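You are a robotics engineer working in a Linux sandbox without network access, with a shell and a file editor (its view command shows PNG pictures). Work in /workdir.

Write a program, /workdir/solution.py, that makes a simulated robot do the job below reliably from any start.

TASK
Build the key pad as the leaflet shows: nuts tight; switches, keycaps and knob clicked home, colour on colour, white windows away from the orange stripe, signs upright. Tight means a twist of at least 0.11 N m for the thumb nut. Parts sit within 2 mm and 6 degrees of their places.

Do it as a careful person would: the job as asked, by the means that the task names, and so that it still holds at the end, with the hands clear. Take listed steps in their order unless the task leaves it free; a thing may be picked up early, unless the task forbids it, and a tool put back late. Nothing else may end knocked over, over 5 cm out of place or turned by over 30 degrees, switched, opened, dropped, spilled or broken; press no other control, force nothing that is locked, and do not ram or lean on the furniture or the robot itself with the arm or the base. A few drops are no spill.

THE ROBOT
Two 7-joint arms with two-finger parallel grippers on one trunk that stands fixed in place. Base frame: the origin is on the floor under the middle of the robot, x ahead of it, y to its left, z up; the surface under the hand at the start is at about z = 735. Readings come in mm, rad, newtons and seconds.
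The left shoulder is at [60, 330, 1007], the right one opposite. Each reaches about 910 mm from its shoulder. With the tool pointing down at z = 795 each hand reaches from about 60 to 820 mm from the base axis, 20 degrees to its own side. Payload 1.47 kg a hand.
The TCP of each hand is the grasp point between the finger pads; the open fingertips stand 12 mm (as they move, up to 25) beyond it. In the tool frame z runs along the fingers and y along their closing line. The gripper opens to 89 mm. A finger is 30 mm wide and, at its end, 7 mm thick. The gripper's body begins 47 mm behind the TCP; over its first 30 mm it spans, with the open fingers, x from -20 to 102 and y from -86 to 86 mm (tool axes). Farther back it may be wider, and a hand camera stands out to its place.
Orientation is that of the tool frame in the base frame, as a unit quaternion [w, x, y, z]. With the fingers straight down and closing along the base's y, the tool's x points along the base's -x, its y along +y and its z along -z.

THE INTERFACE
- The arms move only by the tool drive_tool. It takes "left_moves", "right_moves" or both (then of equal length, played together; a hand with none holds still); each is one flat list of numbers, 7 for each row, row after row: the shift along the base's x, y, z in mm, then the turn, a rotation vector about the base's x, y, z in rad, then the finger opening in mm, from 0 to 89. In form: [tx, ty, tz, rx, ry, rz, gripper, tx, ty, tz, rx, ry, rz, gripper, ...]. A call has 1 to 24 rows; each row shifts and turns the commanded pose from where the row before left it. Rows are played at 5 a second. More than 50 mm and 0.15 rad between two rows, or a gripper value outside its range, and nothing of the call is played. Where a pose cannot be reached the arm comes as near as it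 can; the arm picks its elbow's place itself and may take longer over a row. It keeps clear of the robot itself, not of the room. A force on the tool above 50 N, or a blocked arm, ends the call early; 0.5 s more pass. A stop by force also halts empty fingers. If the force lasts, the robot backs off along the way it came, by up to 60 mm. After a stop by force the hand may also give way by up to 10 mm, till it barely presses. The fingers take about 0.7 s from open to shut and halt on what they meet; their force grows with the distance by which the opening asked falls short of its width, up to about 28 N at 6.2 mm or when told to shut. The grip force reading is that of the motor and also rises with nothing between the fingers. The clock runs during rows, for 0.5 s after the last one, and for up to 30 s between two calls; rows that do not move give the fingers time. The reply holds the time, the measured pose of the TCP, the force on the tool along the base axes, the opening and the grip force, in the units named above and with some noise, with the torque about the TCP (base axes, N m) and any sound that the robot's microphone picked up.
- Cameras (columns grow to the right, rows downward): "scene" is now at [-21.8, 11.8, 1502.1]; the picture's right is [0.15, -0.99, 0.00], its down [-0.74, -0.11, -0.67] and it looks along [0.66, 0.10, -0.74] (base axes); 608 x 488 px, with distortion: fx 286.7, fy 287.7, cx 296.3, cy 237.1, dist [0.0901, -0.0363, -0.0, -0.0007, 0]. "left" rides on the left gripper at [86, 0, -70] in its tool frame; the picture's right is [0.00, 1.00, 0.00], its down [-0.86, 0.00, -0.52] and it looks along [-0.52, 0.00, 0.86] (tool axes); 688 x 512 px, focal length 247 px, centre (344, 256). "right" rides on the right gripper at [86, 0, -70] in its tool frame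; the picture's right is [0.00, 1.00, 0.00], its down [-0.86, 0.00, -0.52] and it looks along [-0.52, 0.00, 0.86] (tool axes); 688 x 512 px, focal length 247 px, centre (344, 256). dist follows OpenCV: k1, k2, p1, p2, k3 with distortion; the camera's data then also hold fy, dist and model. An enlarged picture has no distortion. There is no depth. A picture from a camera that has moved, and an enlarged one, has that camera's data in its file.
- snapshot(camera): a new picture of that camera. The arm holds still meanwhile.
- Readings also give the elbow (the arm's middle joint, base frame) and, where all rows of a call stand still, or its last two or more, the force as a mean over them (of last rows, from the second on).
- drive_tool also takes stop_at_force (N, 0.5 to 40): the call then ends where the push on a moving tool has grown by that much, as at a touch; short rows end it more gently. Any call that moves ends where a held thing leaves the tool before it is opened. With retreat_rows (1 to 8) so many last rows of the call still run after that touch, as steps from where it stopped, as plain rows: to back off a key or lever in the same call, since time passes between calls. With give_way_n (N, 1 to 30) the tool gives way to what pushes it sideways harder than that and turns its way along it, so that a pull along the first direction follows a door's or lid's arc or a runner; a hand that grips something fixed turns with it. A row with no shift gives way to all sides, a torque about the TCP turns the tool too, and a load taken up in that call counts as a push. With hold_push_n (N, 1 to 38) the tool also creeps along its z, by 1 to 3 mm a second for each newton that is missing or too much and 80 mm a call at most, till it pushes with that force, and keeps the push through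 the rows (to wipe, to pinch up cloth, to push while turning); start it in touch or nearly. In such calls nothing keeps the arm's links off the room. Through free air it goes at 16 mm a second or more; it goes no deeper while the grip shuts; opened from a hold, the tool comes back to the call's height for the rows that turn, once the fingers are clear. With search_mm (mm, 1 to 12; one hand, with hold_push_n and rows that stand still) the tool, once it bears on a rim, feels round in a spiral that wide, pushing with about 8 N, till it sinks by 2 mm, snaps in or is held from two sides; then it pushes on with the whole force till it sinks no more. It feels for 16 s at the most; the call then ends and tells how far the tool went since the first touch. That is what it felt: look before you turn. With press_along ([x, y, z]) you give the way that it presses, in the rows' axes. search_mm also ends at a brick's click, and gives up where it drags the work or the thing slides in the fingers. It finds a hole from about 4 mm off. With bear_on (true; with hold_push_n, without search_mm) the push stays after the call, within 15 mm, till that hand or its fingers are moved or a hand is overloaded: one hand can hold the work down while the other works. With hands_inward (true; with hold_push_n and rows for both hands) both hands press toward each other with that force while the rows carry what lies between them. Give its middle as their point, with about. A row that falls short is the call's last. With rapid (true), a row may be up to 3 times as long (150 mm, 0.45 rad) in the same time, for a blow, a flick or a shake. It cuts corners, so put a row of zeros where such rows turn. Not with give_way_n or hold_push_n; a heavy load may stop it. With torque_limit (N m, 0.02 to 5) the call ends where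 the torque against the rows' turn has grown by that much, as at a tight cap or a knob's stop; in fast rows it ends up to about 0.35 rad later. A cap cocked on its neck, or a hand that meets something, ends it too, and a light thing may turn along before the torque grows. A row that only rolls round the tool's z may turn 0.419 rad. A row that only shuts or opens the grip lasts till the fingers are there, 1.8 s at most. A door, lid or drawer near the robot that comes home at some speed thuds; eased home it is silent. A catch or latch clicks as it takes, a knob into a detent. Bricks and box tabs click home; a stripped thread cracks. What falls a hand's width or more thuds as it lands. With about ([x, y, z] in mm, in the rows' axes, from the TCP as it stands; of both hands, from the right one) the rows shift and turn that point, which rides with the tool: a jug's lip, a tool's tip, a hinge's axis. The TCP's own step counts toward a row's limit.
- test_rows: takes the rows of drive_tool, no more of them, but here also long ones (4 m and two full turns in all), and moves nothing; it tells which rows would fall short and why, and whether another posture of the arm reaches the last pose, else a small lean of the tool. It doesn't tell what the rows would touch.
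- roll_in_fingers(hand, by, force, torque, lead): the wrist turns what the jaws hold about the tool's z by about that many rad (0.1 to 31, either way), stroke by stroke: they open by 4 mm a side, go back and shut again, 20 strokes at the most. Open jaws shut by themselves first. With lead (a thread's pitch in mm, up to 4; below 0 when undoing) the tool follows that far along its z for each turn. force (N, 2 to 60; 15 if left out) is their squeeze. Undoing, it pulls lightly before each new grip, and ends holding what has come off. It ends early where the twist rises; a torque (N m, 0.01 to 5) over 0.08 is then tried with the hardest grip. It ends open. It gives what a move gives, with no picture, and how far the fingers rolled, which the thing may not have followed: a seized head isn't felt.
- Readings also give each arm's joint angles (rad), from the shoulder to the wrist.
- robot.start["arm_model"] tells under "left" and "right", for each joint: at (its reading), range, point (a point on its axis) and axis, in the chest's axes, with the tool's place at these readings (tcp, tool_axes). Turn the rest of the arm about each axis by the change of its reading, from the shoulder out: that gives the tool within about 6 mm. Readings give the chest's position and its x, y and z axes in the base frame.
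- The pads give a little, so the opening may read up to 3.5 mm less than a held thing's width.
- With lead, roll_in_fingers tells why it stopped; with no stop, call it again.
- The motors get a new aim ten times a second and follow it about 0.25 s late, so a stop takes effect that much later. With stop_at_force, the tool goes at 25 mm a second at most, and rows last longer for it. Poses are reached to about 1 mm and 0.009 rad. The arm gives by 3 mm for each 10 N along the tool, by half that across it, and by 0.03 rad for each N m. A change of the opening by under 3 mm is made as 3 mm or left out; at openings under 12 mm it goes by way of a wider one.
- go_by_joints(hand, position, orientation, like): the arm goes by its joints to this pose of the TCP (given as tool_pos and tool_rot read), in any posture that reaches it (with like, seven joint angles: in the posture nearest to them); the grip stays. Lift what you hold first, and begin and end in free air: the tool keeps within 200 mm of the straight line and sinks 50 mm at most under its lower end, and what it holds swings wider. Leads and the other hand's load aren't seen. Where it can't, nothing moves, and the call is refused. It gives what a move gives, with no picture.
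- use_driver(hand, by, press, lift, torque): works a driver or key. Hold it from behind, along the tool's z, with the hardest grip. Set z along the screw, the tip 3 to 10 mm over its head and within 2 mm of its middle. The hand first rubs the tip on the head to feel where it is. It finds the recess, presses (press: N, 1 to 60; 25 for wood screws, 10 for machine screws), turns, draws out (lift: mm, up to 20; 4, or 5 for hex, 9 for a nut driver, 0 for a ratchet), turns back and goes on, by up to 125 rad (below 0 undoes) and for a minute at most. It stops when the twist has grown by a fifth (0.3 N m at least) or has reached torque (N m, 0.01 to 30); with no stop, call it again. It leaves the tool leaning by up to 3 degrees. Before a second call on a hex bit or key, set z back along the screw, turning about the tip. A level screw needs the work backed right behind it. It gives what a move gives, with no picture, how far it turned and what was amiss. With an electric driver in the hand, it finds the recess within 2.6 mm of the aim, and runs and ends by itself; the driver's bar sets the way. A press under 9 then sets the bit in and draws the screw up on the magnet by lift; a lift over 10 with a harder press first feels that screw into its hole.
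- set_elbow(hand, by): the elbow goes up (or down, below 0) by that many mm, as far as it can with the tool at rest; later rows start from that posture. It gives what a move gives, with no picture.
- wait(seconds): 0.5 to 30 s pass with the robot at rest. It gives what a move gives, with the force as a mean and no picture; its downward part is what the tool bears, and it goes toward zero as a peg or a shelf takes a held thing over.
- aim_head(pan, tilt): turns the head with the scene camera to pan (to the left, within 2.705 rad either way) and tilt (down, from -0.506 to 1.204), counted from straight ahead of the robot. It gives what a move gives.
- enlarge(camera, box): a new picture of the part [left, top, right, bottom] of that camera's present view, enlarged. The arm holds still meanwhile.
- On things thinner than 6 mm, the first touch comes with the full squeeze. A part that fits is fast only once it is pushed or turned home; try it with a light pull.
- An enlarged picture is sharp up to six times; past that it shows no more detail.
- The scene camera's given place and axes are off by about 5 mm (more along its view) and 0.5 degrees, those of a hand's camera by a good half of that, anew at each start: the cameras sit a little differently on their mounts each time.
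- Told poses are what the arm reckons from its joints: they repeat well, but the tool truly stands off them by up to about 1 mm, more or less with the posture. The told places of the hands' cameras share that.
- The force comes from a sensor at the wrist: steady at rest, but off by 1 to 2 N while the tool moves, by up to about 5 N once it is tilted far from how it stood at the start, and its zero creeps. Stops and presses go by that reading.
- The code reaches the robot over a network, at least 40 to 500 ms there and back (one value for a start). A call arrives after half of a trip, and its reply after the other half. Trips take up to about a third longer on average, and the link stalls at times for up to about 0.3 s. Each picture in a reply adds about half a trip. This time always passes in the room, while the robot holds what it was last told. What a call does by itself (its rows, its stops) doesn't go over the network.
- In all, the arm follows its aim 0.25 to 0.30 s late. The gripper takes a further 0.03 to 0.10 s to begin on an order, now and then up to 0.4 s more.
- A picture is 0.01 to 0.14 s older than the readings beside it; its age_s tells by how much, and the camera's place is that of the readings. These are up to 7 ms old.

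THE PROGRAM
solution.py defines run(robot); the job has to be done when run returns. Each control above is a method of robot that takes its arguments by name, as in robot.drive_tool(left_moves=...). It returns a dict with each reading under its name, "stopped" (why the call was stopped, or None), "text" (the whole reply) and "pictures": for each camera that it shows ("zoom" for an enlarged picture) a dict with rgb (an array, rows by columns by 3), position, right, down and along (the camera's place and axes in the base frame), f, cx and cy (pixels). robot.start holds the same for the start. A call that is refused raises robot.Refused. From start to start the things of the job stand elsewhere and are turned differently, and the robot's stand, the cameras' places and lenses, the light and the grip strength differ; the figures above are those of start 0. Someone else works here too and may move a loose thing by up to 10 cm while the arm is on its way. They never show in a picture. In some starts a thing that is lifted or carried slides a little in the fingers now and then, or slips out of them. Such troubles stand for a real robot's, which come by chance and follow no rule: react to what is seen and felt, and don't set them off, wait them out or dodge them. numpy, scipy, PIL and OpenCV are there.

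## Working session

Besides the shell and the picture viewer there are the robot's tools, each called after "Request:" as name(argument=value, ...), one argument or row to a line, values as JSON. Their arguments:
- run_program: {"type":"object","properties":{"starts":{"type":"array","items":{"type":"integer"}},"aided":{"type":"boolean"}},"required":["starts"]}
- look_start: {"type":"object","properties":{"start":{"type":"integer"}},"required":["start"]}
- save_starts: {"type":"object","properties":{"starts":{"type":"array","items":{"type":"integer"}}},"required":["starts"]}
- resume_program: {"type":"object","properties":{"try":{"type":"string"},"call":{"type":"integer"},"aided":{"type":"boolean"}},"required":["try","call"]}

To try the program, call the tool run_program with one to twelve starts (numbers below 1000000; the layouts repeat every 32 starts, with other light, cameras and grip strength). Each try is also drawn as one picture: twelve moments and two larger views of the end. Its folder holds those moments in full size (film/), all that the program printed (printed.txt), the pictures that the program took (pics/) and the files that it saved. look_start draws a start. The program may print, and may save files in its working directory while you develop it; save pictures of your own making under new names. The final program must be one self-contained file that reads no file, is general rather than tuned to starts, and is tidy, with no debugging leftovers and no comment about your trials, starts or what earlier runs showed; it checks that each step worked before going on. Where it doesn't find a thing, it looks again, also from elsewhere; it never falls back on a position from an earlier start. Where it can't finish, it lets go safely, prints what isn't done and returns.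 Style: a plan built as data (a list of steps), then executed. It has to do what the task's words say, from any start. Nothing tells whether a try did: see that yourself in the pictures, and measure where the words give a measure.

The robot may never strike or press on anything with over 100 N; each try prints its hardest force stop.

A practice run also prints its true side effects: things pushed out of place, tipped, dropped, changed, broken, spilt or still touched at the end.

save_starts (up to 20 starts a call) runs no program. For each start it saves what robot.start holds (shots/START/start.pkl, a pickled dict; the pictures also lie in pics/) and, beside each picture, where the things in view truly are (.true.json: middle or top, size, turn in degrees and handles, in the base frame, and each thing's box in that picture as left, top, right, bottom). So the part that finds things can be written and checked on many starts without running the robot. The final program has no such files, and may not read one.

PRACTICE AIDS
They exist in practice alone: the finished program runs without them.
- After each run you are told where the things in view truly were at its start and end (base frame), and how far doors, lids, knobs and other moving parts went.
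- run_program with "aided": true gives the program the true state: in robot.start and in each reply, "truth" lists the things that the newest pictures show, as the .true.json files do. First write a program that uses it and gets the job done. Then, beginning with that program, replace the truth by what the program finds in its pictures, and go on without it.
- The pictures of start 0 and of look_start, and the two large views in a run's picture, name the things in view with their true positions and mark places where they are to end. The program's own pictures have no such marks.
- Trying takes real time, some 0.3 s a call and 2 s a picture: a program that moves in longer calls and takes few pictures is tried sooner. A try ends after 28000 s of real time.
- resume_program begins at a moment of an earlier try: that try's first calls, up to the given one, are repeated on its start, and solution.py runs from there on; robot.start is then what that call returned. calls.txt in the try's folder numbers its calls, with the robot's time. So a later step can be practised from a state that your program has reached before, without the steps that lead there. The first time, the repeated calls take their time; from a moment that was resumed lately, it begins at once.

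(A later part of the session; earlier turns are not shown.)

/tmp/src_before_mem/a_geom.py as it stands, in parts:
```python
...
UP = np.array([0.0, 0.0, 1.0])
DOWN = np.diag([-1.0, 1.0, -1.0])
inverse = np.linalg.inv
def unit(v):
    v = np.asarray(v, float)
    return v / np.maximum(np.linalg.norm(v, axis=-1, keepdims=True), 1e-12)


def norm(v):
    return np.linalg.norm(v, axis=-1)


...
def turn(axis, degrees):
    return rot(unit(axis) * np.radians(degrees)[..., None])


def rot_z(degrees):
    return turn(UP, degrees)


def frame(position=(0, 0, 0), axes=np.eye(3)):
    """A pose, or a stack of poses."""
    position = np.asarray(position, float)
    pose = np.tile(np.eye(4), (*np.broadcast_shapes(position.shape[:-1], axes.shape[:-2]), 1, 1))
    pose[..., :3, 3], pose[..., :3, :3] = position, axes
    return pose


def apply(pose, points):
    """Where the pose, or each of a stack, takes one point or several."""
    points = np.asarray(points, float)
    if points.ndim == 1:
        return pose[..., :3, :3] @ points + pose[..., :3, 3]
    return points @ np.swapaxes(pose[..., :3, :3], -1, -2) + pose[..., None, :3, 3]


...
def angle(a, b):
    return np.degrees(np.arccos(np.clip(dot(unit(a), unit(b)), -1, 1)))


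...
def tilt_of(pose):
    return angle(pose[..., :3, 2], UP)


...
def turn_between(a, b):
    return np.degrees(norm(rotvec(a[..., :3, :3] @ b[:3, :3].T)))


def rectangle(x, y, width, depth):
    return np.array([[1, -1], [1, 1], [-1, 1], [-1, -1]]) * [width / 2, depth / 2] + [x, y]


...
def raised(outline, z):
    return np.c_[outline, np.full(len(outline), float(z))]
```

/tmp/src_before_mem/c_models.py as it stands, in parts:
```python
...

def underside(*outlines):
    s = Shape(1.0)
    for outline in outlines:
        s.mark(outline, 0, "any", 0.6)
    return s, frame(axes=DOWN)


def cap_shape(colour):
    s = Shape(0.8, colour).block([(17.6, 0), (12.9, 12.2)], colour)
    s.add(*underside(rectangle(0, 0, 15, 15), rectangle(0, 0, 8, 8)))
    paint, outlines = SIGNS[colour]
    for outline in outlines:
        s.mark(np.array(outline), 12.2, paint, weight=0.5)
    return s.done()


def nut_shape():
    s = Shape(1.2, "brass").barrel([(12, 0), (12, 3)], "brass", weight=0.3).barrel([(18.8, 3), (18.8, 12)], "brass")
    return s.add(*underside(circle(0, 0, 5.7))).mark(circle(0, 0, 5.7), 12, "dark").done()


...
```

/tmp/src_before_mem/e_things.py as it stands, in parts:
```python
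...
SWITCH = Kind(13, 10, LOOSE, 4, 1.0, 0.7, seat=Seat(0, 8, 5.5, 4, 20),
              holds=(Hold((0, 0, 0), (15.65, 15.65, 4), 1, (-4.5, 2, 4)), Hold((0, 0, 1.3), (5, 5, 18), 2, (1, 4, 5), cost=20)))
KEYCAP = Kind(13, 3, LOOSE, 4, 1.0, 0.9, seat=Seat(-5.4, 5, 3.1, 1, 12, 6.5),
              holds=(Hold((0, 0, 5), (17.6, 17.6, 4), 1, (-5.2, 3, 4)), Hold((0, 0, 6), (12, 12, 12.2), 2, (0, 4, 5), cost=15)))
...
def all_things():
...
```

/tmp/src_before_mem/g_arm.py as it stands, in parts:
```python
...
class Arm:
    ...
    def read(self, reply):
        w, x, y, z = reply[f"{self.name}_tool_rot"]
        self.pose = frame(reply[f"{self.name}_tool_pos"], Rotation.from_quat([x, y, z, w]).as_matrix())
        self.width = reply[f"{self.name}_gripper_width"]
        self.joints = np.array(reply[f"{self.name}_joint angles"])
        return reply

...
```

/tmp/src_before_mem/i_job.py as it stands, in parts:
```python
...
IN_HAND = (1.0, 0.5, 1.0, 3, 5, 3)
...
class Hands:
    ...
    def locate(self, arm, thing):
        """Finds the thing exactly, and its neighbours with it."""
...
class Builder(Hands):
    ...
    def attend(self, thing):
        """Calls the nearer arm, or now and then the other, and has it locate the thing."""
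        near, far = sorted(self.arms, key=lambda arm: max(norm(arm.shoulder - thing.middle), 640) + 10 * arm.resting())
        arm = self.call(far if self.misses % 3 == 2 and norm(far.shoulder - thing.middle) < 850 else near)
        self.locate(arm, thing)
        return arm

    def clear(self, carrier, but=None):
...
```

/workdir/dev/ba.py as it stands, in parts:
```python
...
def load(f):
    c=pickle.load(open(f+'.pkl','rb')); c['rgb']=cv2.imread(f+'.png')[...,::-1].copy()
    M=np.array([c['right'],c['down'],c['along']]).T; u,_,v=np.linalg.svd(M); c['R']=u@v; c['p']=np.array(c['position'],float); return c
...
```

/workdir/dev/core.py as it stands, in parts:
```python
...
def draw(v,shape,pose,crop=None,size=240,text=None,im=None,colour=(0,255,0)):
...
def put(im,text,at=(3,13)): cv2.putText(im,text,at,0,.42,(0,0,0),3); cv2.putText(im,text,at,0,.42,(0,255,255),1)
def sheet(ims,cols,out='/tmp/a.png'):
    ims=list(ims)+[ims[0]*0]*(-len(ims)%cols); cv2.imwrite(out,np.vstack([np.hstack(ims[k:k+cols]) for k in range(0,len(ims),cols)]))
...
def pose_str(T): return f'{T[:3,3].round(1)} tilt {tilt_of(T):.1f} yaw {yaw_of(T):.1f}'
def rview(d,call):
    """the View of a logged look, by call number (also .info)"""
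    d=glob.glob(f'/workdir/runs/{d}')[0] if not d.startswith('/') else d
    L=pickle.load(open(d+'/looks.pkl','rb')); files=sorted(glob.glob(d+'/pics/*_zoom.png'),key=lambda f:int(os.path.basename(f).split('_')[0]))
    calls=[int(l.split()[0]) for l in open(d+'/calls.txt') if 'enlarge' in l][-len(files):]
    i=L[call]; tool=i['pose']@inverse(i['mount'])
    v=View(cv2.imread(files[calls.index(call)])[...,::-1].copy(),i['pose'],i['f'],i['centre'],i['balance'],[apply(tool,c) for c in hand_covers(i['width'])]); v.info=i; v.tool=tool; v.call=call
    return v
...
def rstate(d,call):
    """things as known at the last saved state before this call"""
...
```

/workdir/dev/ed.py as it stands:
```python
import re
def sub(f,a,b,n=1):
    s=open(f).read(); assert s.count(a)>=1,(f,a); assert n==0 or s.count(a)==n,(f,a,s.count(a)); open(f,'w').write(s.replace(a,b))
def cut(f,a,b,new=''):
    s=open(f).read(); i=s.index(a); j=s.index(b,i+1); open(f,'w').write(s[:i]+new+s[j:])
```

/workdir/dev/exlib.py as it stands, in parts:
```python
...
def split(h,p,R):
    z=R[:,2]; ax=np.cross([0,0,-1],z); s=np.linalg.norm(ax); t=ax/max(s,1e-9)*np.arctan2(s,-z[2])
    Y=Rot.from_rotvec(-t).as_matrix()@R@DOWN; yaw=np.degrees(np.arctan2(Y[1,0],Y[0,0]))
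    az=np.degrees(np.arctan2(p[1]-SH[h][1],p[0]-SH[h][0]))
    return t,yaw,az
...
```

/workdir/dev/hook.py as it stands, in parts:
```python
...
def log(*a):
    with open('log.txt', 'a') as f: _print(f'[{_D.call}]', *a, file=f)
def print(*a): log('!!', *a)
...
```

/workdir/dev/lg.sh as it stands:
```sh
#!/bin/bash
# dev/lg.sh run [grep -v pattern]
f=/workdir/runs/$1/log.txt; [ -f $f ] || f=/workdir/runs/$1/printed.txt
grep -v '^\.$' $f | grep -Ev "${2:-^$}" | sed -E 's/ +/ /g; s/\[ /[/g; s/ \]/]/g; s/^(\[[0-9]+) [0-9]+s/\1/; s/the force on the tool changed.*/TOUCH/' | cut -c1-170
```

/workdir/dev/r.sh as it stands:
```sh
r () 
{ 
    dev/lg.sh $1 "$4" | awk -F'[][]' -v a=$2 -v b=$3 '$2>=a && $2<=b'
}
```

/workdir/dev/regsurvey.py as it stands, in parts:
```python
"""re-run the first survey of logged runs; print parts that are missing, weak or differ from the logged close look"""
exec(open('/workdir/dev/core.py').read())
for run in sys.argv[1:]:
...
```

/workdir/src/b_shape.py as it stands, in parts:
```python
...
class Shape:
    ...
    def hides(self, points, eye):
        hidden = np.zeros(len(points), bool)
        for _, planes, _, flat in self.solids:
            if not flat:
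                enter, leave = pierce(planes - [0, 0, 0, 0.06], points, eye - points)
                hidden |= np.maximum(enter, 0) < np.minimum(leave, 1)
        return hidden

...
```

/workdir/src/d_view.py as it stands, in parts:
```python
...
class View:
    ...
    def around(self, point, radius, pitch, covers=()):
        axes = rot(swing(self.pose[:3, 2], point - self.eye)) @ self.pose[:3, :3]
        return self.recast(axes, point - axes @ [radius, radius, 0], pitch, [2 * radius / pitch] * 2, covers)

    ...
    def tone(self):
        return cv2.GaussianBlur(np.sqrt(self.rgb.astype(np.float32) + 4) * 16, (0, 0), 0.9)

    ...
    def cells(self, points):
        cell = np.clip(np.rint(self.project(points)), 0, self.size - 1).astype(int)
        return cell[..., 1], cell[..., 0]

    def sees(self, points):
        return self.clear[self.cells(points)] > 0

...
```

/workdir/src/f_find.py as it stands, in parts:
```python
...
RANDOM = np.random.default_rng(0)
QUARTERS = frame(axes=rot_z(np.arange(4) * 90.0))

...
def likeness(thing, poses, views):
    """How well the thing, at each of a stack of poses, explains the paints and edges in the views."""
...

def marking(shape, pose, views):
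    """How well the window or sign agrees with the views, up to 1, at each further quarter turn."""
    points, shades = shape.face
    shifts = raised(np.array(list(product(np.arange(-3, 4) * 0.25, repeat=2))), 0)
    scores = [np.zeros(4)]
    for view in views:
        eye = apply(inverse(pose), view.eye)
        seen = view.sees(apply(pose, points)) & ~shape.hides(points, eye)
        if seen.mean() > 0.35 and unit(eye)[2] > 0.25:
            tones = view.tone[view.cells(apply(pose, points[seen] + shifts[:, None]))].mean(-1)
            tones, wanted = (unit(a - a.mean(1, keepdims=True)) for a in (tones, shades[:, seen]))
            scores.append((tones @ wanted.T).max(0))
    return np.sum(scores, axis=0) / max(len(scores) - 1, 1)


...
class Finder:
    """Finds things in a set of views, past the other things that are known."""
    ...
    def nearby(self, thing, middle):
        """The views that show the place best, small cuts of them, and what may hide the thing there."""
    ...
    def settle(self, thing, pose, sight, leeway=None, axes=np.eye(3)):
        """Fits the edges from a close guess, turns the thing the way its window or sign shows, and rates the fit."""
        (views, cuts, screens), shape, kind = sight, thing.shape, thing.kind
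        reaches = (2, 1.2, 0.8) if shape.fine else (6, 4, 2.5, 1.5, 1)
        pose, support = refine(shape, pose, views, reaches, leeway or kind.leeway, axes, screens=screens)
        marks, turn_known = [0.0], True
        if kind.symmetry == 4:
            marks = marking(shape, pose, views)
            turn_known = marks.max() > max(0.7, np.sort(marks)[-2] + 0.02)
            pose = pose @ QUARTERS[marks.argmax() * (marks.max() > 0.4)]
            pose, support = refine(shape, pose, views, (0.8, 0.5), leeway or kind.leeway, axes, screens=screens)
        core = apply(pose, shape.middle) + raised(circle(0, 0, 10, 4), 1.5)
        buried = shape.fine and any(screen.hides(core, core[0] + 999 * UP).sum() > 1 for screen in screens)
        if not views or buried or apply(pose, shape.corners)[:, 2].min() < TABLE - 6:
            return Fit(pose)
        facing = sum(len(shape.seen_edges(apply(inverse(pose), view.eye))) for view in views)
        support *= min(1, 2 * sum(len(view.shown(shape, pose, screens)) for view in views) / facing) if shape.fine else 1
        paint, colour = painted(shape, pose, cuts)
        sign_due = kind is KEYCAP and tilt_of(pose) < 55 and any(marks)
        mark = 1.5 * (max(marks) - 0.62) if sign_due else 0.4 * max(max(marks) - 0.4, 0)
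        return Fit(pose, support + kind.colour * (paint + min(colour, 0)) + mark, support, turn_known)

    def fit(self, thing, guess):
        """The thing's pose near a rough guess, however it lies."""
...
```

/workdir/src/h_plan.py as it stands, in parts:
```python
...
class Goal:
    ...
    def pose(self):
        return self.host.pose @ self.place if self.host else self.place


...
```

View /workdir/runs/022_start1/film.png

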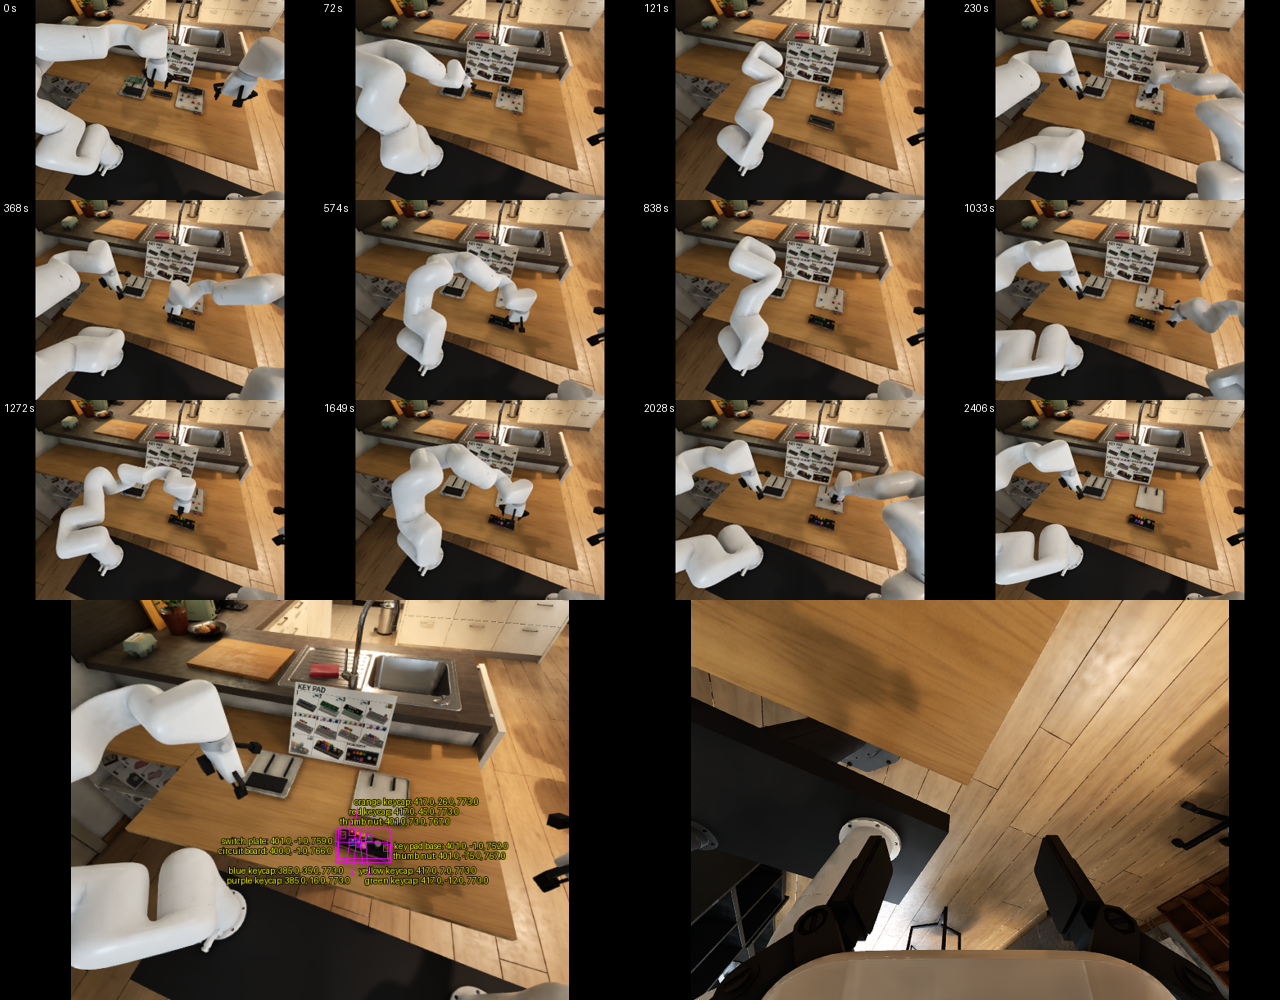

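```bash
cd /workdir; st(){ dev/lg.sh $1 "$3" | awk -v n="$2" '/==== STEP/{p=($4==n)} p'; }; declare -f st >> dev/r.sh; st 022_start1 7 'state|refit|lined'
```

```text
[404] ==== STEP 7 orange switch
[412] locate orange switch r s0.96 TURN? [513.3 -123. 743.4] t12 y-109 moved [-13.1 4.5 3.8] | err [-90.9 -611.8 -2.3] true t135 y18.0
[413] grasp worth 2 w16+10 lean 6 rel 10 at [13. 0. 27.9] strain -0.46 roll -45 way 1
[415] hover e0.33 shift [0.7 0.5 -0.]
[419] !! orange switch: the fingers did not close on the orange switch
[428] locate orange switch r s1.11 TURN? [513. -121.7 743.3] t7 y-107 moved [-0.3 1.1 -0.2] | err [-91.2 -610.7 -2.4] true t135 y18.0
[429] grasp worth 1 w16+10 lean 1 rel 7 at [-12.5 0. 29.2] strain 0.67 roll 137 way 1
[431] hover e0.47 shift [-0.5 0.8 0.2]
[435] !! orange switch: the fingers did not close on the orange switch
[446] locate orange switch l s1.03 TURN? [513. -121.2 744.4] t6 y-108 moved [0.1 0.5 1.1] | err [-91.1 -610.2 -1.3] true t135 y18.0
[447] grasp worth 52 w16+10 lean 5 rel 3 at [-0. 0. 28.5] strain 0.30 roll 117 way 1
[449] hover e0.33 shift [0.7 0.3 -0.2]
[453] !! orange switch: the fingers did not close on the orange switch
[488] survey; missing []
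[494] locate orange switch r s0.89 TURN? [513.7 -121.9 742.8] t16 y-108 moved [0.5 1.8 -0.6] | err [-90.7 -610.8 -3.] true t135 y18.0
[495] grasp worth -6 w16+5 lean 17 rel 4 at [-2.6 0. 29.1] strain -0.12 roll 47 way 1
[497] hover e0.32 shift [-0.4 0.2 -0.2]
[501] !! orange switch: the fingers did not close on the orange switch
[510] locate orange switch r s0.90 TURN? [510.9 -123.2 742.7] t14 y-101 moved [-2.7 -1.2 -0.] | err [-93.4 -612.1 -3.] true t135 y18.0
[511] grasp worth 3 w16+10 lean 14 rel 11 at [-5.5 0. 28.3] strain 0.44 roll -124 way 1
[513] hover e0.23 shift [0.2 -0.3 -0.]
[513] !! orange switch: the orange switch is no longer there
[547] survey; missing []
[555] locate orange switch l s1.18 TURN? [602.1 487.7 747.6] t135 y-71 moved [0.1 0.3 1.7] | err [-1. -1. -0.4] true t135 y18.0
[556] grasp worth -18 w16+10 lean 0 rel 135 at [-6.3 0. 29.4] strain -0.03 roll 2 way 1
[558] hover e0.78 shift [0.4 -0.1 0.1]
[563] in hand w14.7 e0.86 s1.18/1.18 turn? [1.3 0. -0.7] [1.3 1.2 0.6]
[567] lowered on table [459.1 239.1 742.6] t75 y-45 [-0.6 0.7 0.2]
[579] locate orange switch r s1.98 known [457.5 238.8 741.3] t74 y-134 moved [-1.4 -0.9 -0.7] | err [-1.6 -1.2 -1.4] true t73 y-134.0
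[580] grasp worth 21 w16+10 lean 10 rel 84 at [-9.9 0. 22.2] strain 0.59 roll -9 way 1
[582] hover e0.84 shift [0.2 0.5 0.1]
[587] in hand w15.6 e0.83 s1.55/1.57 known [0.6 -0.1 0.7] [1. -1.7 1.1]
[591] lowered on table [459.4 240.4 742.] t34 y150 [-1.1 -0.1 -1.]
[601] locate orange switch r s1.95 known [459.1 239.8 742.2] t36 y151 moved [-0.5 -0.4 1.7] | err [-2.2 -0.5 0.2] true t35 y150.0
[602] grasp worth 67 w16+10 lean 20 rel 16 at [9.8 0. 27.6] strain 0.99 roll 97 way 1
[604] hover e0.77 shift [0.7 -0. -0.1]
[609] in hand w13.2 e0.80 s1.49/1.50 known [-0.7 -0.2 1.] [1.9 0.5 -1.2]
[613] in hand w13.2 e0.79 s1.32/1.33 turn? [-0.6 -0. 0.9] [1.3 -0.2 -1.]
[615] in hand w13.2 e0.83 s1.39/1.39 known [-0.8 -0.1 0.9] [1.8 -1.6 -0.8]
[617] in hand w13.2 e0.80 s1.40/1.41 known [-0.3 0. 0.5] [0.5 -0.6 -1.9]
[618] drive {'stop_at_force': 5} [416.8, 27.7, 792.9] F [-0.1, -0.4, 0.2] w 13.2 TOUCH
[618] lowered on base [0.1 -0.5 2.8]
[630] locate orange switch l s1.96 known [416.2 25.6 763.3] t1 y-90 moved [0.5 0.4 -0.] OFFSET [0.2 2.4 0.7] | err [-0.8 -0.4 0.6] true t0 y-89.0
[634] drive {'hold_push_n': 12} [416.1, 25.4, 795.8] F [-1.4, 1.6, 11.6] w 0.0 HEARD snap 
[645] locate orange switch r s1.93 known [415.1 24.9 760.5] t2 y-89 moved [-1.1 -0.6 -2.9] OFFSET [1. 0.4 1.7] | err [-1.9 -1. -1.2] true t0 y-89.0
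```

```bash
cd /workdir; . dev/r.sh; st 022_start12 9 'state|refit|hover'
```

```text
[555] ==== STEP 9 pink switch
[561] locate pink switch l s1.63 TURN? [541. 343.5 742.] t110 y148 moved [0.7 0.5 0.5] 
[562] grasp worth 4 w16+6 lean 10 rel 100 at [-12.9 0. 23.6] strain 0.84 roll 146 way 1
[569] in hand w15.5 e0.82 s1.31/1.32 turn? [0.9 -0.1 -0.8] [0.1 -0.1 0.1]
[572] lined up [-3.5 -0.1 4.1] rise 0.0
[573] drive {'stop_at_force': 5} [464.1, 224.9, 763.5] F [0.4, -0.9, -0.9] w 15.5 TOUCH
[573] lowered on table [460.2 239.2 742.] t40 y105 [0.4 -0.1 -1.]
[582] locate pink switch l s1.71 TURN? [461. 238.2 743.1] t35 y-75 moved [0.7 -0.8 2.2] 
[583] grasp worth 66 w16+10 lean 35 rel 0 at [-9.7 0. 23.] strain 0.32 roll -63 way 1
[590] in hand w15.5 e0.86 s1.48/1.48 known [-0.2 0.1 0.3] [1. 1.5 -0.3]
[593] in hand w15.5 e0.83 s1.32/1.33 turn? [-0.3 0.1 0.3] [0.3 1.2 -0.7]
[595] in hand w15.5 e0.84 s1.36/1.37 turn? [-0.2 0.1 0.2] [0.6 0.9 -0.6]
[597] in hand w15.5 e0.84 s1.37/1.38 turn? [-0.3 0. 0.3] [1. 1. -0.4]
[597] lined up [-0.1 -0.4 5.8] rise 0.0
[598] lowered on switch tray [-0.2 0.8 0.1]
[606] locate pink switch l s1.77 TURN? [633.1 318.9 753.3] t0 y-65 moved [-0.8 0.6 -0.1] 
[607] grasp worth 70 w16+10 lean 0 rel 0 at [0. 0. 23.] strain -0.02 roll 26 way 1
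[614] in hand w15.5 e0.91 s1.22/1.23 turn? [-0.2 0.1 0.7] [0.1 1.7 0.1]
[617] in hand w15.5 e0.85 s1.16/1.17 turn? [0.2 0. 0.2] [0.4 0.5 -0.1]
[619] in hand w15.5 e0.85 s1.18/1.20 turn? [0.2 0. 0.1] [0.5 0.9 0.]
[619] lined up [0.4 -0.1 6.2] rise 0.0
[620] drive {'stop_at_force': 5} [632.9, 317.6, 775.7] F [0.2, -0.2, 0.7] w 15.5 TOUCH
[620] lowered on switch tray [-0.4 0.2 0.1]
[628] locate pink switch l s1.80 known [632.8 317.3 753.] t1 y-64 moved [-0.6 -0.2 -0.1] 
[629] grasp worth 93 w16+10 lean 1 rel 0 at [0. -0. 23.1] strain -0.03 roll 27 way 1
[636] in hand w15.5 e0.90 s1.22/1.22 turn? [0. 0. 0.4] [0.1 1.9 0.1]
[639] in hand w14.8 e0.39 s0.40/1.00 turn? SLID [-1.4 0.2 6.1] [-6.6 15.4 -89.]
[639] !! pink switch: the pink switch has turned in the fingers
[643] lined up [2.6 0.1 4.8] rise 0.0
[644] lowered on table [460.4 240.6 742.3] t35 y46 [-1.7 -0.6 -2.]
[653] locate pink switch l s1.40 TURN? [451.8 232. 743.2] t109 y49 moved [-9.1 -8.5 2.] 
[654] grasp worth 18 w16+10 lean 10 rel 99 at [-10.5 0. 23.4] strain 0.27 roll -115 way 1
[661] in hand w15.5 e0.73 s1.21/1.22 turn? [-0.2 0.1 0.6] [0.3 -1.8 0.2]
[664] lined up [2.8 -0.2 3.2] rise 0.0
[665] drive {'stop_at_force': 5} [467.6, 253.3, 762.7] F [0.9, 0.0, 1.1] w 15.5 TOUCH
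[665] lowered on table [460.4 240.7 742.] t39 y60 [0.6 -0.1 0.3]
[677] locate pink switch l s1.60 TURN? [461. 241.4 743.4] t35 y-31 moved [0.4 0.6 0.9] 
[678] grasp worth 65 w16+10 lean 30 rel 5 at [8.8 0. 23.4] strain 0.18 roll -108 way 1
[685] in hand w15.5 e0.83 s1.21/1.21 known [0.3 0. 0.5] [-14.5 -0.1 179.4]
[688] in hand w15.5 e0.84 s1.30/1.30 known [0.5 -0. 0.3] [14.7 0.8 -179.2]
[688] !! pink switch: the pink switch has turned in the fingers
[692] lined up [-0.2 3.1 4.1] rise 0.0
[693] drive {'stop_at_force': 5} [457.7, 237.7, 767.6] F [-0.2, -0.6, 0.1] w 15.5 TOUCH
[693] lowered on table [460.4 240.7 741.9] t35 y-30 [-0.7 0.6 1.]
[704] locate pink switch r s1.69 known [459.4 240.9 742.3] t36 y-31 moved [-0.3 -0.1 -0.8] 
[705] grasp worth 87 w16+10 lean 35 rel 1 at [-5.4 0. 25.5] strain -0.07 roll 4 way 1
[712] in hand w15.2 e0.82 s1.25/1.28 turn? [-0.5 -0. 0.6] [-0. 1.8 -0.2]
[715] in hand w15.2 e0.81 s1.04/1.05 turn? [-0.2 0.1 0.4] [-0.2 1. 0.2]
[717] in hand w15.2 e0.80 s1.12/1.12 turn? [-0.1 0.1 0.4] [-0.1 1.8 -0.]
[717] lined up [-0.2 0.1 9.7] rise 1.3
[718] lowered on base [-0.4 0.9 1.3]
[730] locate pink switch l s1.71 known [384.6 -2. 763.4] t1 y-91 moved [-0.8 -0.4 0.9] OFFSET [0.1 2. 0.9] 
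[734] drive {'hold_push_n': 12} [384.6, -3.5, 796.3] F [-3.5, 2.9, 12.2] w 0.0 HEARD snap 
[745] locate pink switch r s1.74 known [384.6 -2.7 762.1] t1 y-91 moved [0.1 -0.7 -1.3] OFFSET [0. 1. 0.8] 
```

```bash
cd /workdir; rm -f /tmp/a.png; cat > /tmp/t2.py <<'EOF'
exec(open('/workdir/dev/core.py').read())
run='022_start12'; looks=pickle.load(open(f'/workdir/runs/{run}/looks.pkl','rb')); ims=[]
for c,p in [(582,(461,238.2,744)),(606,(633.1,318.9,755)),(628,(632.8,317.3,755)),(677,(461,241.4,744)),(704,(459.4,240.9,744)),(730,(384.6,-2,765)),(745,(384.6,-2.7,764))]:
    for k in [k for k in sorted(looks) if k<=c][-2:]:
        v=rview(run,k); im=v.around(np.array(p),16,.16).rgb[...,::-1].copy(); put(im,str(k)); ims.append(im)
for k in (590,636,685,688):
    v=rview(run,k); im=v.around((v.tool@v.info['grip'])[:3,3],16,.16).rgb[...,::-1].copy(); put(im,str(k)); ims.append(im)
sheet(ims,6)
EOF
OMP_NUM_THREADS=1 python /tmp/t2.py
```

```text
(no output)
```

View /tmp/a.png

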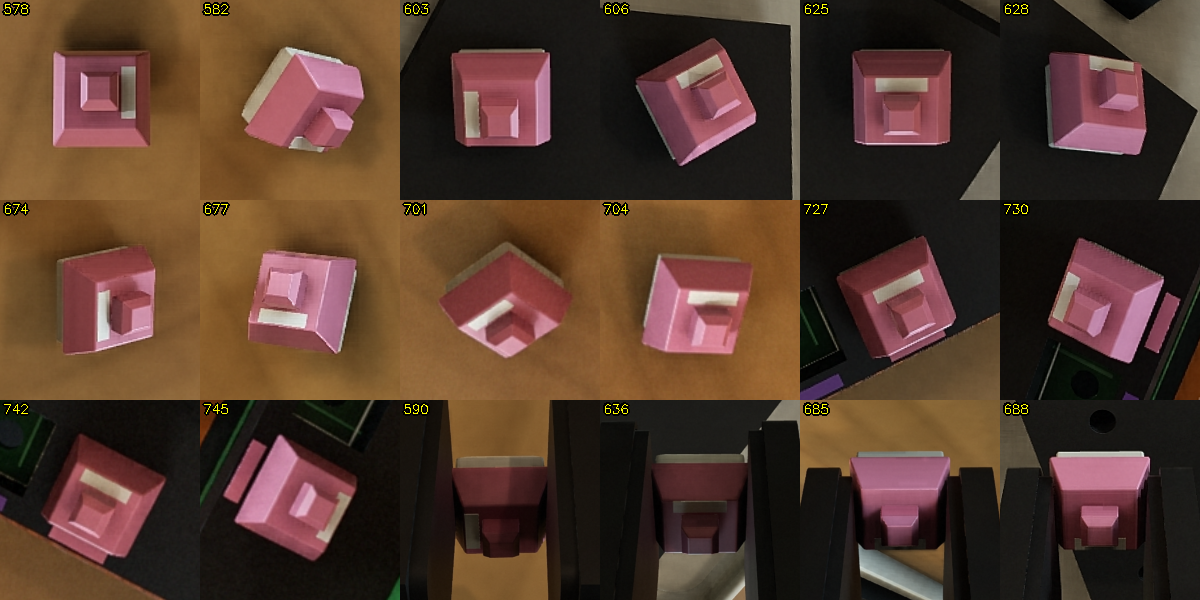

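```bash
cd /workdir; cat > /tmp/t3.py <<'EOF'
exec(open('/workdir/dev/core.py').read())
FE=dict(mean=lambda t:t.mean(-1),low=lambda t:t.min(-1),ratio=lambda t:t.min(-1)/t.max(-1),mix=lambda t:t.min(-1)**2/t.max(-1),mix2=lambda t:t.min(-1)/t.max(-1)**.75)
def marking2(shape,pose,views,fe):
    points, shades = shape.face
    shifts = raised(np.array(list(product(np.arange(-3, 4) * 0.25, repeat=2))), 0)
    scores = [np.zeros(4)]
    for view in views:
        eye = apply(inverse(pose), view.eye)
        seen = view.sees(apply(pose, points)) & ~shape.hides(points, eye)
        if seen.mean() > 0.35 and unit(eye)[2] > 0.25:
            tones = fe(view.tone[view.cells(apply(pose, points[seen] + shifts[:, None]))]*np.sqrt(view.balance*np.array([.9,1,1.1])))
            tones, wanted = (unit(a - a.mean(1, keepdims=True)) for a in (tones, shades[:, seen]))
            scores.append((tones @ wanted.T).max(0))
    return np.sum(scores, axis=0) / max(len(scores) - 1, 1)
out=[]
for run in sys.argv[2:]:
    L=open(f'/workdir/runs/{run}/log.txt').read(); looks=pickle.load(open(f'/workdir/runs/{run}/looks.pkl','rb'))
    for m in re.finditer(r'\[(\d+)\] locate (\w+ switch) \w s(\S+) (\S+) \[(.*?)\] t(\d+) y(\S+)(.*)',L):
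        c=int(m[1]); n=m[2]
        if int(m[6])>80 or float(m[3])<1.15: continue
        V=[rview(run,k) for k in [k for k in sorted(looks) if k<=c][-2:]]; T=rstate(run,c-1); F=Finder(V,T.values()); t=T[n]
        f=F.fit(t,frame(np.array(m[5].split(),float),rot_z(float(m[7]))))
        out.append(dict(run=run,c=c,n=n,k='loc',tilt=tilt_of(f.pose),**{k:marking2(t.shape,f.pose,V,fe) for k,fe in FE.items()}))
    A=all_things()
    for c,i in looks.items():
        if i['load'] and 'switch' in i['load']:
            v=rview(run,c); t=A[i['load']]; F=Finder([v],[t]); g=v.tool@i['grip']; f=F.settle(t,g,F.nearby(t,apply(g,t.shape.middle)),IN_HAND,v.tool[:3,:3])
            if f.support>.5:
                p=min(f.pose@QUARTERS,key=lambda p:turn_between(p,g))
                out.append(dict(run=run,c=c,n=t.name,k='hand',tilt=angle(i['grip'][:3,2],-UP),**{k:marking2(t.shape,p,[v],fe) for k,fe in FE.items()}))
pickle.dump(out,open(sys.argv[1],'wb'))
EOF
export OMP_NUM_THREADS=1; (python /tmp/t3.py /tmp/m1.pkl 022_start{1,5,8,10} 021_start14 & python /tmp/t3.py /tmp/m2.pkl 022_start{12,13,34,38} 021_start35; wait) 2>&1 | tail -5
cat > /tmp/t4.py <<'EOF'
import pickle,numpy as np
np.set_printoptions(precision=2,suppress=True)
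D=pickle.load(open('/tmp/m1.pkl','rb'))+pickle.load(open('/tmp/m2.pkl','rb')); FE=['mean','low','ratio','mix','mix2']
for k in('loc','hand'):
  for col in 'green yellow orange red pink purple blue'.split():
    d=[x for x in D if x['k']==k and x['n'].startswith(col) and x['tilt']<50 and x['mean'].any()]; o=[]
    for fe in FE:
        tr=[np.argmax(x['mix2']+x['low']) if k=='loc' else 0 for x in d]
        a=np.array([x[fe][t] for x,t in zip(d,tr)]); b=np.array([np.delete(x[fe],t).max() for x,t in zip(d,tr)])
        o.append(f'{fe} {a.min():.2f}/{np.median(a):.2f} f{b.max():.2f}')
    print(k,col[:3],len(d),' | '.join(o))
EOF
python /tmp/t4.py
```

```text
loc gre 28 mean 0.89/0.94 f0.20 | low 0.92/0.95 f0.17 | ratio 0.91/0.95 f0.15 | mix 0.94/0.96 f0.14 | mix2 0.92/0.95 f0.15
loc yel 32 mean 0.69/0.86 f0.37 | low 0.83/0.94 f0.26 | ratio 0.85/0.96 f0.24 | mix 0.88/0.96 f0.19 | mix2 0.84/0.95 f0.25
loc ora 33 mean 0.78/0.92 f0.29 | low 0.90/0.95 f0.19 | ratio 0.93/0.95 f0.19 | mix 0.94/0.96 f0.17 | mix2 0.93/0.95 f0.19
loc red 35 mean 0.87/0.94 f0.17 | low 0.88/0.95 f0.17 | ratio 0.86/0.96 f0.25 | mix 0.91/0.97 f0.19 | mix2 0.87/0.95 f0.23
loc pin 34 mean 0.54/0.78 f0.51 | low 0.67/0.87 f0.47 | ratio 0.68/0.94 f0.27 | mix 0.75/0.92 f0.42 | mix2 0.72/0.93 f0.37
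loc pur 32 mean 0.87/0.94 f0.29 | low 0.93/0.95 f0.25 | ratio 0.90/0.95 f0.21 | mix 0.94/0.96 f0.23 | mix2 0.93/0.96 f0.23
loc blu 32 mean 0.91/0.94 f0.22 | low 0.91/0.96 f0.16 | ratio 0.87/0.96 f0.21 | mix 0.92/0.97 f0.13 | mix2 0.88/0.96 f0.18
hand gre 37 mean -0.24/0.84 f0.63 | low -0.18/0.88 f0.61 | ratio 0.53/0.83 f0.52 | mix -0.07/0.90 f0.56 | mix2 0.16/0.87 f0.52
hand yel 53 mean -0.28/0.49 f0.58 | low 0.31/0.89 f0.57 | ratio 0.34/0.89 f0.50 | mix 0.30/0.93 f0.52 | mix2 0.33/0.92 f0.50
hand ora 52 mean 0.02/0.73 f0.63 | low 0.15/0.91 f0.56 | ratio 0.40/0.91 f0.58 | mix 0.23/0.94 f0.55 | mix2 0.32/0.92 f0.59
hand red 56 mean 0.04/0.77 f0.66 | low 0.42/0.87 f0.60 | ratio 0.34/0.86 f0.40 | mix 0.40/0.90 f0.39 | mix2 0.37/0.90 f0.40
hand pin 48 mean -0.13/0.55 f0.73 | low -0.09/0.66 f0.73 | ratio 0.42/0.89 f0.44 | mix 0.02/0.79 f0.72 | mix2 0.24/0.85 f0.63
hand pur 44 mean -0.12/0.77 f0.92 | low -0.08/0.81 f0.93 | ratio 0.13/0.76 f0.91 | mix -0.06/0.82 f0.95 | mix2 0.05/0.82 f0.93
hand blu 38 mean 0.26/0.75 f0.67 | low 0.27/0.82 f0.68 | ratio 0.17/0.83 f0.48 | mix 0.30/0.89 f0.69 | mix2 0.30/0.86 f0.66
```

```bash
cd /workdir; cat > /tmp/e.py <<'EOF'
exec(open('/workdir/dev/ed.py').read())
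f='src/f_find.py'
sub(f,'''def marking(shape, pose, views):
    """How well the window or sign agrees with the views, up to 1, at each further quarter turn."""
    points, shades = shape.face
''','''def marking(thing, pose, views):
    """How well a sign's shade or a window's lack of colour agrees with the views, up to 1, at each further quarter turn."""
    shape, (points, shades) = thing.shape, thing.shape.face
''')
sub(f,'''shifts[:, None]))].mean(-1)
''','''shifts[:, None]))]
            tones = tones.min(-1) / tones.max(-1) if thing.kind is SWITCH else tones.mean(-1)
''')
sub(f,'marks = marking(shape, pose, views)','marks = marking(thing, pose, views)')
sub(f,'''        sign_due = kind is KEYCAP and tilt_of(pose) < 55 and any(marks)
        mark = 1.5 * (max(marks) - 0.62) if sign_due else''','''        mark_due = any(marks) and tilt_of(pose) < 55 and (kind is KEYCAP or len(views) > 1)
        mark = 1.5 * (max(marks) - 0.62) if mark_due else''')
EOF
python /tmp/e.py; sed -i 's/^FE=.*/FE=dict(mean=lambda t:t.mean(-1),low=lambda t:t.min(-1),ratio=lambda t:t.min(-1)\/t.max(-1),mix2=lambda t:t.min(-1)\/t.max(-1)**.75)/; s/\*np.sqrt(view.balance\*np.array(\[.9,1,1.1\]))//' /tmp/t3.py; sed -i "s/FE=\[.*/FE=['ratio']/" /tmp/t4.py
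export OMP_NUM_THREADS=1; (python /tmp/t3.py /tmp/m1.pkl 022_start{1,5,8,10} 021_start14 & python /tmp/t3.py /tmp/m2.pkl 022_start{12,13,34,38} 021_start35; wait) 2>&1 | tail -5; python /tmp/t4.py
```

```text
loc gre 28 ratio 0.91/0.94 f0.19
loc yel 32 ratio 0.86/0.96 f0.22
loc ora 33 ratio 0.94/0.96 f0.20
loc red 35 ratio 0.88/0.96 f0.26
loc pin 34 ratio 0.82/0.94 f0.37
loc pur 32 ratio 0.88/0.93 f0.20
loc blu 32 ratio 0.82/0.93 f0.26
hand gre 37 ratio -0.15/0.70 f0.59
hand yel 53 ratio 0.68/0.89 f0.54
hand ora 52 ratio 0.40/0.92 f0.57
hand red 56 ratio 0.42/0.86 f0.39
hand pin 48 ratio 0.15/0.85 f0.63
hand pur 44 ratio -0.15/0.36 f0.88
hand blu 38 ratio -0.43/0.32 f0.64
```

```bash
cd /workdir; . dev/r.sh; st 022_start5 12 'state|refit|hover|lined'; st 022_start34 2 'state|refit|hover'
```

```text
[844] ==== STEP 12 green keycap
[852] locate green keycap r s2.08 known [690.8 -109.6 739.5] t2 y-86 moved [-1.7 0.9 1.4] | err [-0.3 0.2 0.6] true t0 y-87.0
[853] grasp worth 97 w18+10 lean 0 rel 2 at [-0.2 -0. 26.1] strain 0.64 roll -105 way 1
[860] in hand w17.9 e0.84 s1.92/1.96 known [-0.7 -0.1 1.5] [1. 1.8 0.9]
[862] drive {} [434.8, -14.5, 819.0] F [0.8, -1.2, 0.2] w 7.6 the held thing left the tool; t
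[862] !! green keycap: the right hand was stopped: stopped in row 8 (right hand): the held thing left the tool; the commanded pose is now the measured one
[871] locate green keycap r s0.94 TURN? [486.1 -3.4 746.8] t93 y-154 moved [45.1 8.9 -26.9] | err [-0.7 0.5 5.5] true t180 y111.0
[872] grasp worth 13 w18+10 lean 12 rel 83 at [5. 0. 22.6] strain -0.54 roll -18 way 3
[879] in hand w18.5 e0.26 s0.42/1.03 turn? SLID [-0.1 1.7 -0.1] [-17.3 -35.3 -15.]
[883] drive {'stop_at_force': 5} [487.4, -244.7, 769.4] F [0.8, -1.1, 0.3] w 18.5 TOUCH
[883] lowered on table [482.3 -241.4 739.5] t26 y158 [-1.5 -0.1 4.1]
[893] locate green keycap r s1.06 TURN? [480.9 -236.1 741.2] t71 y-51 moved [-2.7 7.6 -6.1] | err [-0. 1.1 2.2] true t180 y43.0
[894] grasp worth 29 w18+10 lean 11 rel 61 at [-15.1 -0. 24.3] strain 0.30 roll 116 way 1
[899] drive {'stop_at_force': 5} [467.0, -222.7, 763.5] F [0.5, -1.1, 0.7] w 28.0 TOUCH
[902] in hand w18.5 e0.50 s0.86/0.93 turn? [2.3 -0.3 -1.] [1.8 9.9 -2.3]
[906] drive {'stop_at_force': 5} [486.8, -252.8, 764.6] F [0.2, -1.3, 0.8] w 18.5 TOUCH
[906] lowered on table [480. -240.1 736.6] t1 y-60 [-0.7 -0.6 2.9]
[916] locate green keycap r s1.11 TURN? [482.5 -244.7 744.4] t108 y-146 moved [0.1 -0.2 -3.] | err [0.2 -0.9 -0.4] true t109 y33.0
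[917] grasp worth 19 w18+10 lean 10 rel 98 at [-15.4 -0. 21.4] strain 0.18 roll 110 way 1
[924] in hand w17.9 e0.66 s1.27/1.33 known [-0.5 -0.3 0.7] [178. 0.4 25.7]
[928] lowered on table [481.9 -243.2 740.4] t38 y-150 [0.2 -1.2 -0.4]
[939] locate green keycap r s1.89 known [482.1 -244.7 735.3] t1 y30 moved [2.7 -5.2 -2.7] | err [0.2 -0.7 0.4] true t0 y30.0
[940] grasp worth 98 w18+10 lean 0 rel 1 at [-0.1 0. 27.1] strain -0.11 roll 18 way 1
[947] in hand w17.9 e0.83 s1.85/1.85 known [-0.8 -0.3 2.] [2.3 5.1 2.5]
[950] in hand w17.9 e0.71 s1.73/1.78 known [-0.5 -0.2 1.5] [2.2 2. 1.5]
[952] in hand w17.9 e0.76 s1.72/1.74 known [-0.2 -0.3 1.5] [1.8 3.5 2.]
[954] in hand w17.9 e0.80 s1.74/1.73 known [0.2 -0.2 0.7] [1.4 1.3 1.3]
[955] drive {'stop_at_force': 5} [437.5, -13.6, 796.6] F [0.3, -1.1, 1.1] w 17.9 TOUCH
[955] lowered on base [0.3 0.2 1.7]
[966] locate green keycap r s1.99 known [436.5 -13.7 768.6] t3 y-89 moved [0. -0.6 -0.1] OFFSET [0.7 1.8 2.8] | err [0.8 0.3 0.7] true t0 y-88.0
[970] drive {'hold_push_n': 12} [437.5, -13.3, 804.4] F [-2.9, -4.7, 12.4] w 0.0 
[971] drive {'hold_push_n': 24} [437.6, -13.4, 803.1] F [-7.4, -8.6, 23.7] w 0.0 HEARD snap 
[980] locate green keycap r s2.00 known [435.9 -14.2 767.4] t4 y-89 moved [-0.7 -0.1 -1.2] OFFSET [0.9 0.8 3.7] | err [-1. 0.2 0.5] true t0 y-89.0
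[138] ==== STEP 2 plate
[141] UNWIND left [2.4 0.8 -2.7 2.6 0.3 1.3 -1.1] -> [-0.2 -0.7 -0. 2.6 -0. 1.2 -0.8]
[147] locate plate r s1.37 known [802.3 -89.5 749.3] t0 y-94 moved [0.2 -0.3 0.4] | err [-0.7 -0.5 -1.2] true t0 y-94.0
[148] grasp worth 51 w56+20 lean 30 rel 30 at [-2.2 3.5 26.7] strain 0.99 roll -125 way 1
[155] in hand w58.1 e0.29 s0.21/0.51 known PRIOR [0. 0. 0.] [0. 0. 0.]
[158] in hand w57.6 e0.31 s0.23/0.68 known SLID [-2.7 3.1 2.4] [-1.1 0. -8.3]
[160] in hand w57.6 e0.84 s0.78/0.78 known [-0.6 -0.2 0.9] [-0.5 -0.2 -0.4]
[160] lined up [-0.2 -0.3 17.4] rise 3.0
[161] drive {'stop_at_force': 5} [422.6, -20.4, 788.9] F [-0.3, 0.6, 0.5] w 57.6 TOUCH
[161] lowered on base [-0.9 0.8 7.7]
[170] locate plate r s1.32 known [421.3 -1. 762.2] t5 y-89 moved [0.5 -0.5 -2.2] OFFSET [0.9 5.8 4.5] | err [0.3 0.2 -0.3] true t4 y-89.0
[171] grasp worth 95 w56+14 lean 5 rel 0 at [-0.3 0. 20.9] strain -0.50 roll 48 way 1
[178] in hand w56.1 e0.88 s0.95/0.95 known [0.6 -0. 0.2] [-0.1 -0.3 -0.]
[181] in hand w56.1 e0.91 s1.01/1.01 known [0.4 -0. 0.3] [0.1 -0.4 -0.]
[183] in hand w56.1 e0.87 s0.96/0.96 known [0.6 -0. 0.2] [0. -0.2 -0.]
[185] in hand w56.1 e0.90 s0.99/0.99 known [0.5 -0. 0.2] [0. -0.3 -0.]
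[185] lined up [0.5 -0.2 17.] rise 1.6
[186] lowered on base [-0.5 0.3 0.]
[194] locate plate r s1.18 known [420. -2.2 755.8] t0 y-90 moved [-0.4 0.3 -0.6] OFFSET [0.1 -0.4 0.4] | err [-0. -1.2 -0.8] true t0 y-90.0
```

```bash
cd /workdir; cat > /tmp/e.py <<'EOF'
exec(open('/workdir/dev/ed.py').read())
f='src/f_find.py'
sub(f,'''shifts[:, None]))]
''','''shifts[:, None]))] * np.sqrt(view.balance / WHITE)
''')
sub(f,'''QUARTERS = frame''','''WHITE = np.array([1.1, 1.0, 0.88])      # as it looks when the table has its usual colour
QUARTERS = frame''')
EOF
python /tmp/e.py; grep -h 'locate.*keycap.*true t1[5-8][0-9]' runs/0{18,19,21,22}_*/log.txt | wc -l;  grep 'locate.*keycap.*true t1[5-8][0-9]' runs/0{18,19,21,22}_*/log.txt | cut -c1-120; rm -f /tmp/a.png; cat > /tmp/t2.py <<'EOF'
exec(open('/workdir/dev/core.py').read())
run='022_start5'; looks=pickle.load(open(f'/workdir/runs/{run}/looks.pkl','rb')); ims=[]; ims2=[]
for c,p,y in [(871,(486,-3.4,747.2),111),(893,(481,-236,747.2),43)]:
    V=[rview(run,k) for k in [k for k in sorted(looks) if k<=c][-2:]]; T=rstate(run,c-1); t=T['green keycap']; F=Finder(V,T.values())
    tr=[x for k,l in pickle.load(open(f'/workdir/runs/{run}/truth.pkl','rb')).items() if k==c for x in l if x['name']=='green keycap'][0]
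    g=frame(np.r_[tr['centre'][:2],747.2],rot_z(float(y))@DOWN); s=F.nearby(t,apply(g,t.shape.middle)); f=F.settle(t,g,s); f2=F.fit(t,g)
    print(f.score,f.support,pose_str(f.pose),likeness(t,np.array([f.pose,f2.pose]),s[1]),'|',f2.score,f2.support,pose_str(f2.pose))
    for v in V:
        ims.append(cv2.resize(v.around(apply(g,t.shape.middle),18,.12).rgb[...,::-1].copy(),(300,300))); ims2.append(draw(v,t.shape,f.pose,18,300))
sheet(ims+ims2,4)
EOF
OMP_NUM_THREADS=1 python /tmp/t2.py
```

```text
2
runs/022_start5/log.txt:[871] locate green keycap r s0.94 TURN? [486.1  -3.4 746.8] t93 y-154 moved [ 45.1   8.9 -26.9] 
runs/022_start5/log.txt:[893] locate green keycap r s1.06 TURN? [ 480.9 -236.1  741.2] t71 y-51 moved [-2.7  7.6 -6.1]  
0.9274551338160291 0.7734375959837689 [480.8  -5.8 747.3] tilt 178.6 yaw 163.1 [0.79 0.94] | 0.9954222524938163 0.5724665606793937 [477.4  -5.3 738.7] tilt 55.0 yaw -61.0
1.0270339131842845 0.7964735359441036 [ 477.2 -232.4  747.3] tilt 179.2 yaw 175.8 [0.99 0.99] | 1.0270339131842845 0.7964735359441036 [ 477.2 -232.4  747.3] tilt 179.2 yaw 175.8
```

View /tmp/a.png

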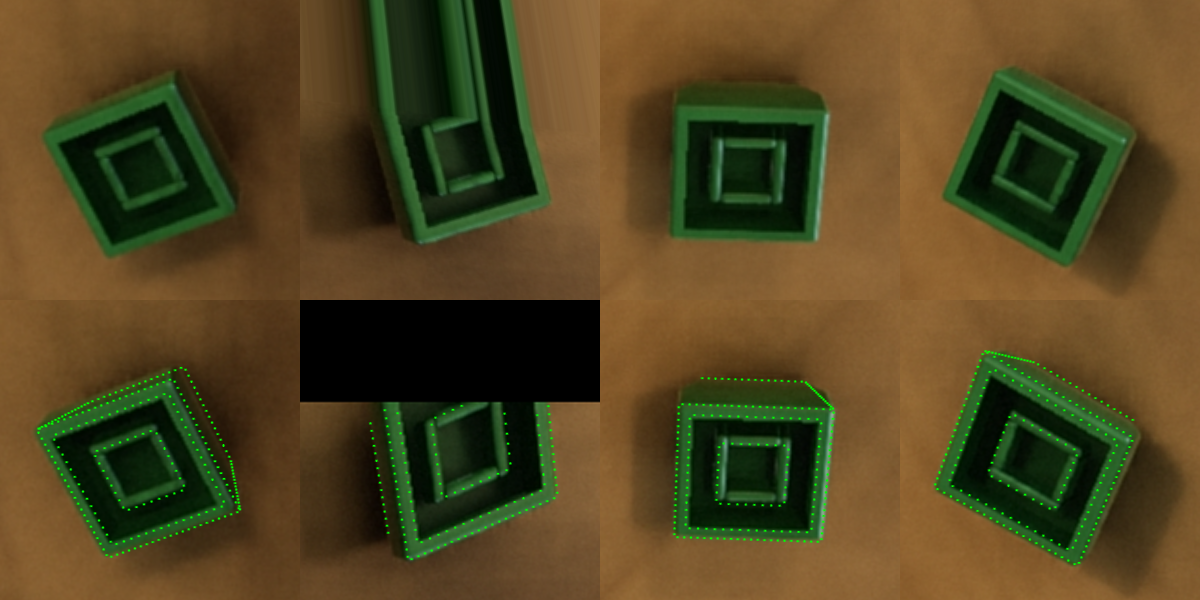

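```bash
cd /workdir; cat > /tmp/e.py <<'EOF'
exec(open('/workdir/dev/ed.py').read())
f='src/c_models.py'
sub(f,'def underside(*outlines):','def underside(paint, *outlines):')
sub(f,'s.mark(outline, 0, "any", 0.6)','s.mark(outline, 0, paint, 0.8)')
sub(f,'underside(rectangle(0, 0, 15, 15), rectangle(0, 0, 8, 8))','underside(colour, *(rectangle(0, 0, size, size) for size in (14.4, 8.4, 6.2)))')
sub(f,'underside(circle','underside("any", circle',2)
sub(f,'s.mark(outline, 0, paint, 0.8)','s.mark(outline, 0, paint, 0.6)')
f='src/i_job.py'
sub(f,'''        self.locate(arm, thing)
        return arm
''','''        expected = thing.middle
        self.locate(arm, thing)
        if norm(thing.middle - expected) > 25:
            self.locate(arm, thing)
        return arm
''')
EOF
python /tmp/e.py; rm -f /tmp/a.png; OMP_NUM_THREADS=1 python /tmp/t2.py
```

```text
1.3868477086481814 0.7899784187731509 [480.8  -5.8 747.4] tilt 178.6 yaw 159.0 [1.23 1.24] | 1.3891863059591318 0.7919233870100045 [480.8  -5.8 747.4] tilt 178.6 yaw 158.3
1.5467226634404094 0.819109154739085 [ 477.3 -232.4  747.4] tilt 179.3 yaw 158.4 [1.49 1.49] | 1.5467226634404094 0.819109154739085 [ 477.3 -232.4  747.4] tilt 179.3 yaw 158.4
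```

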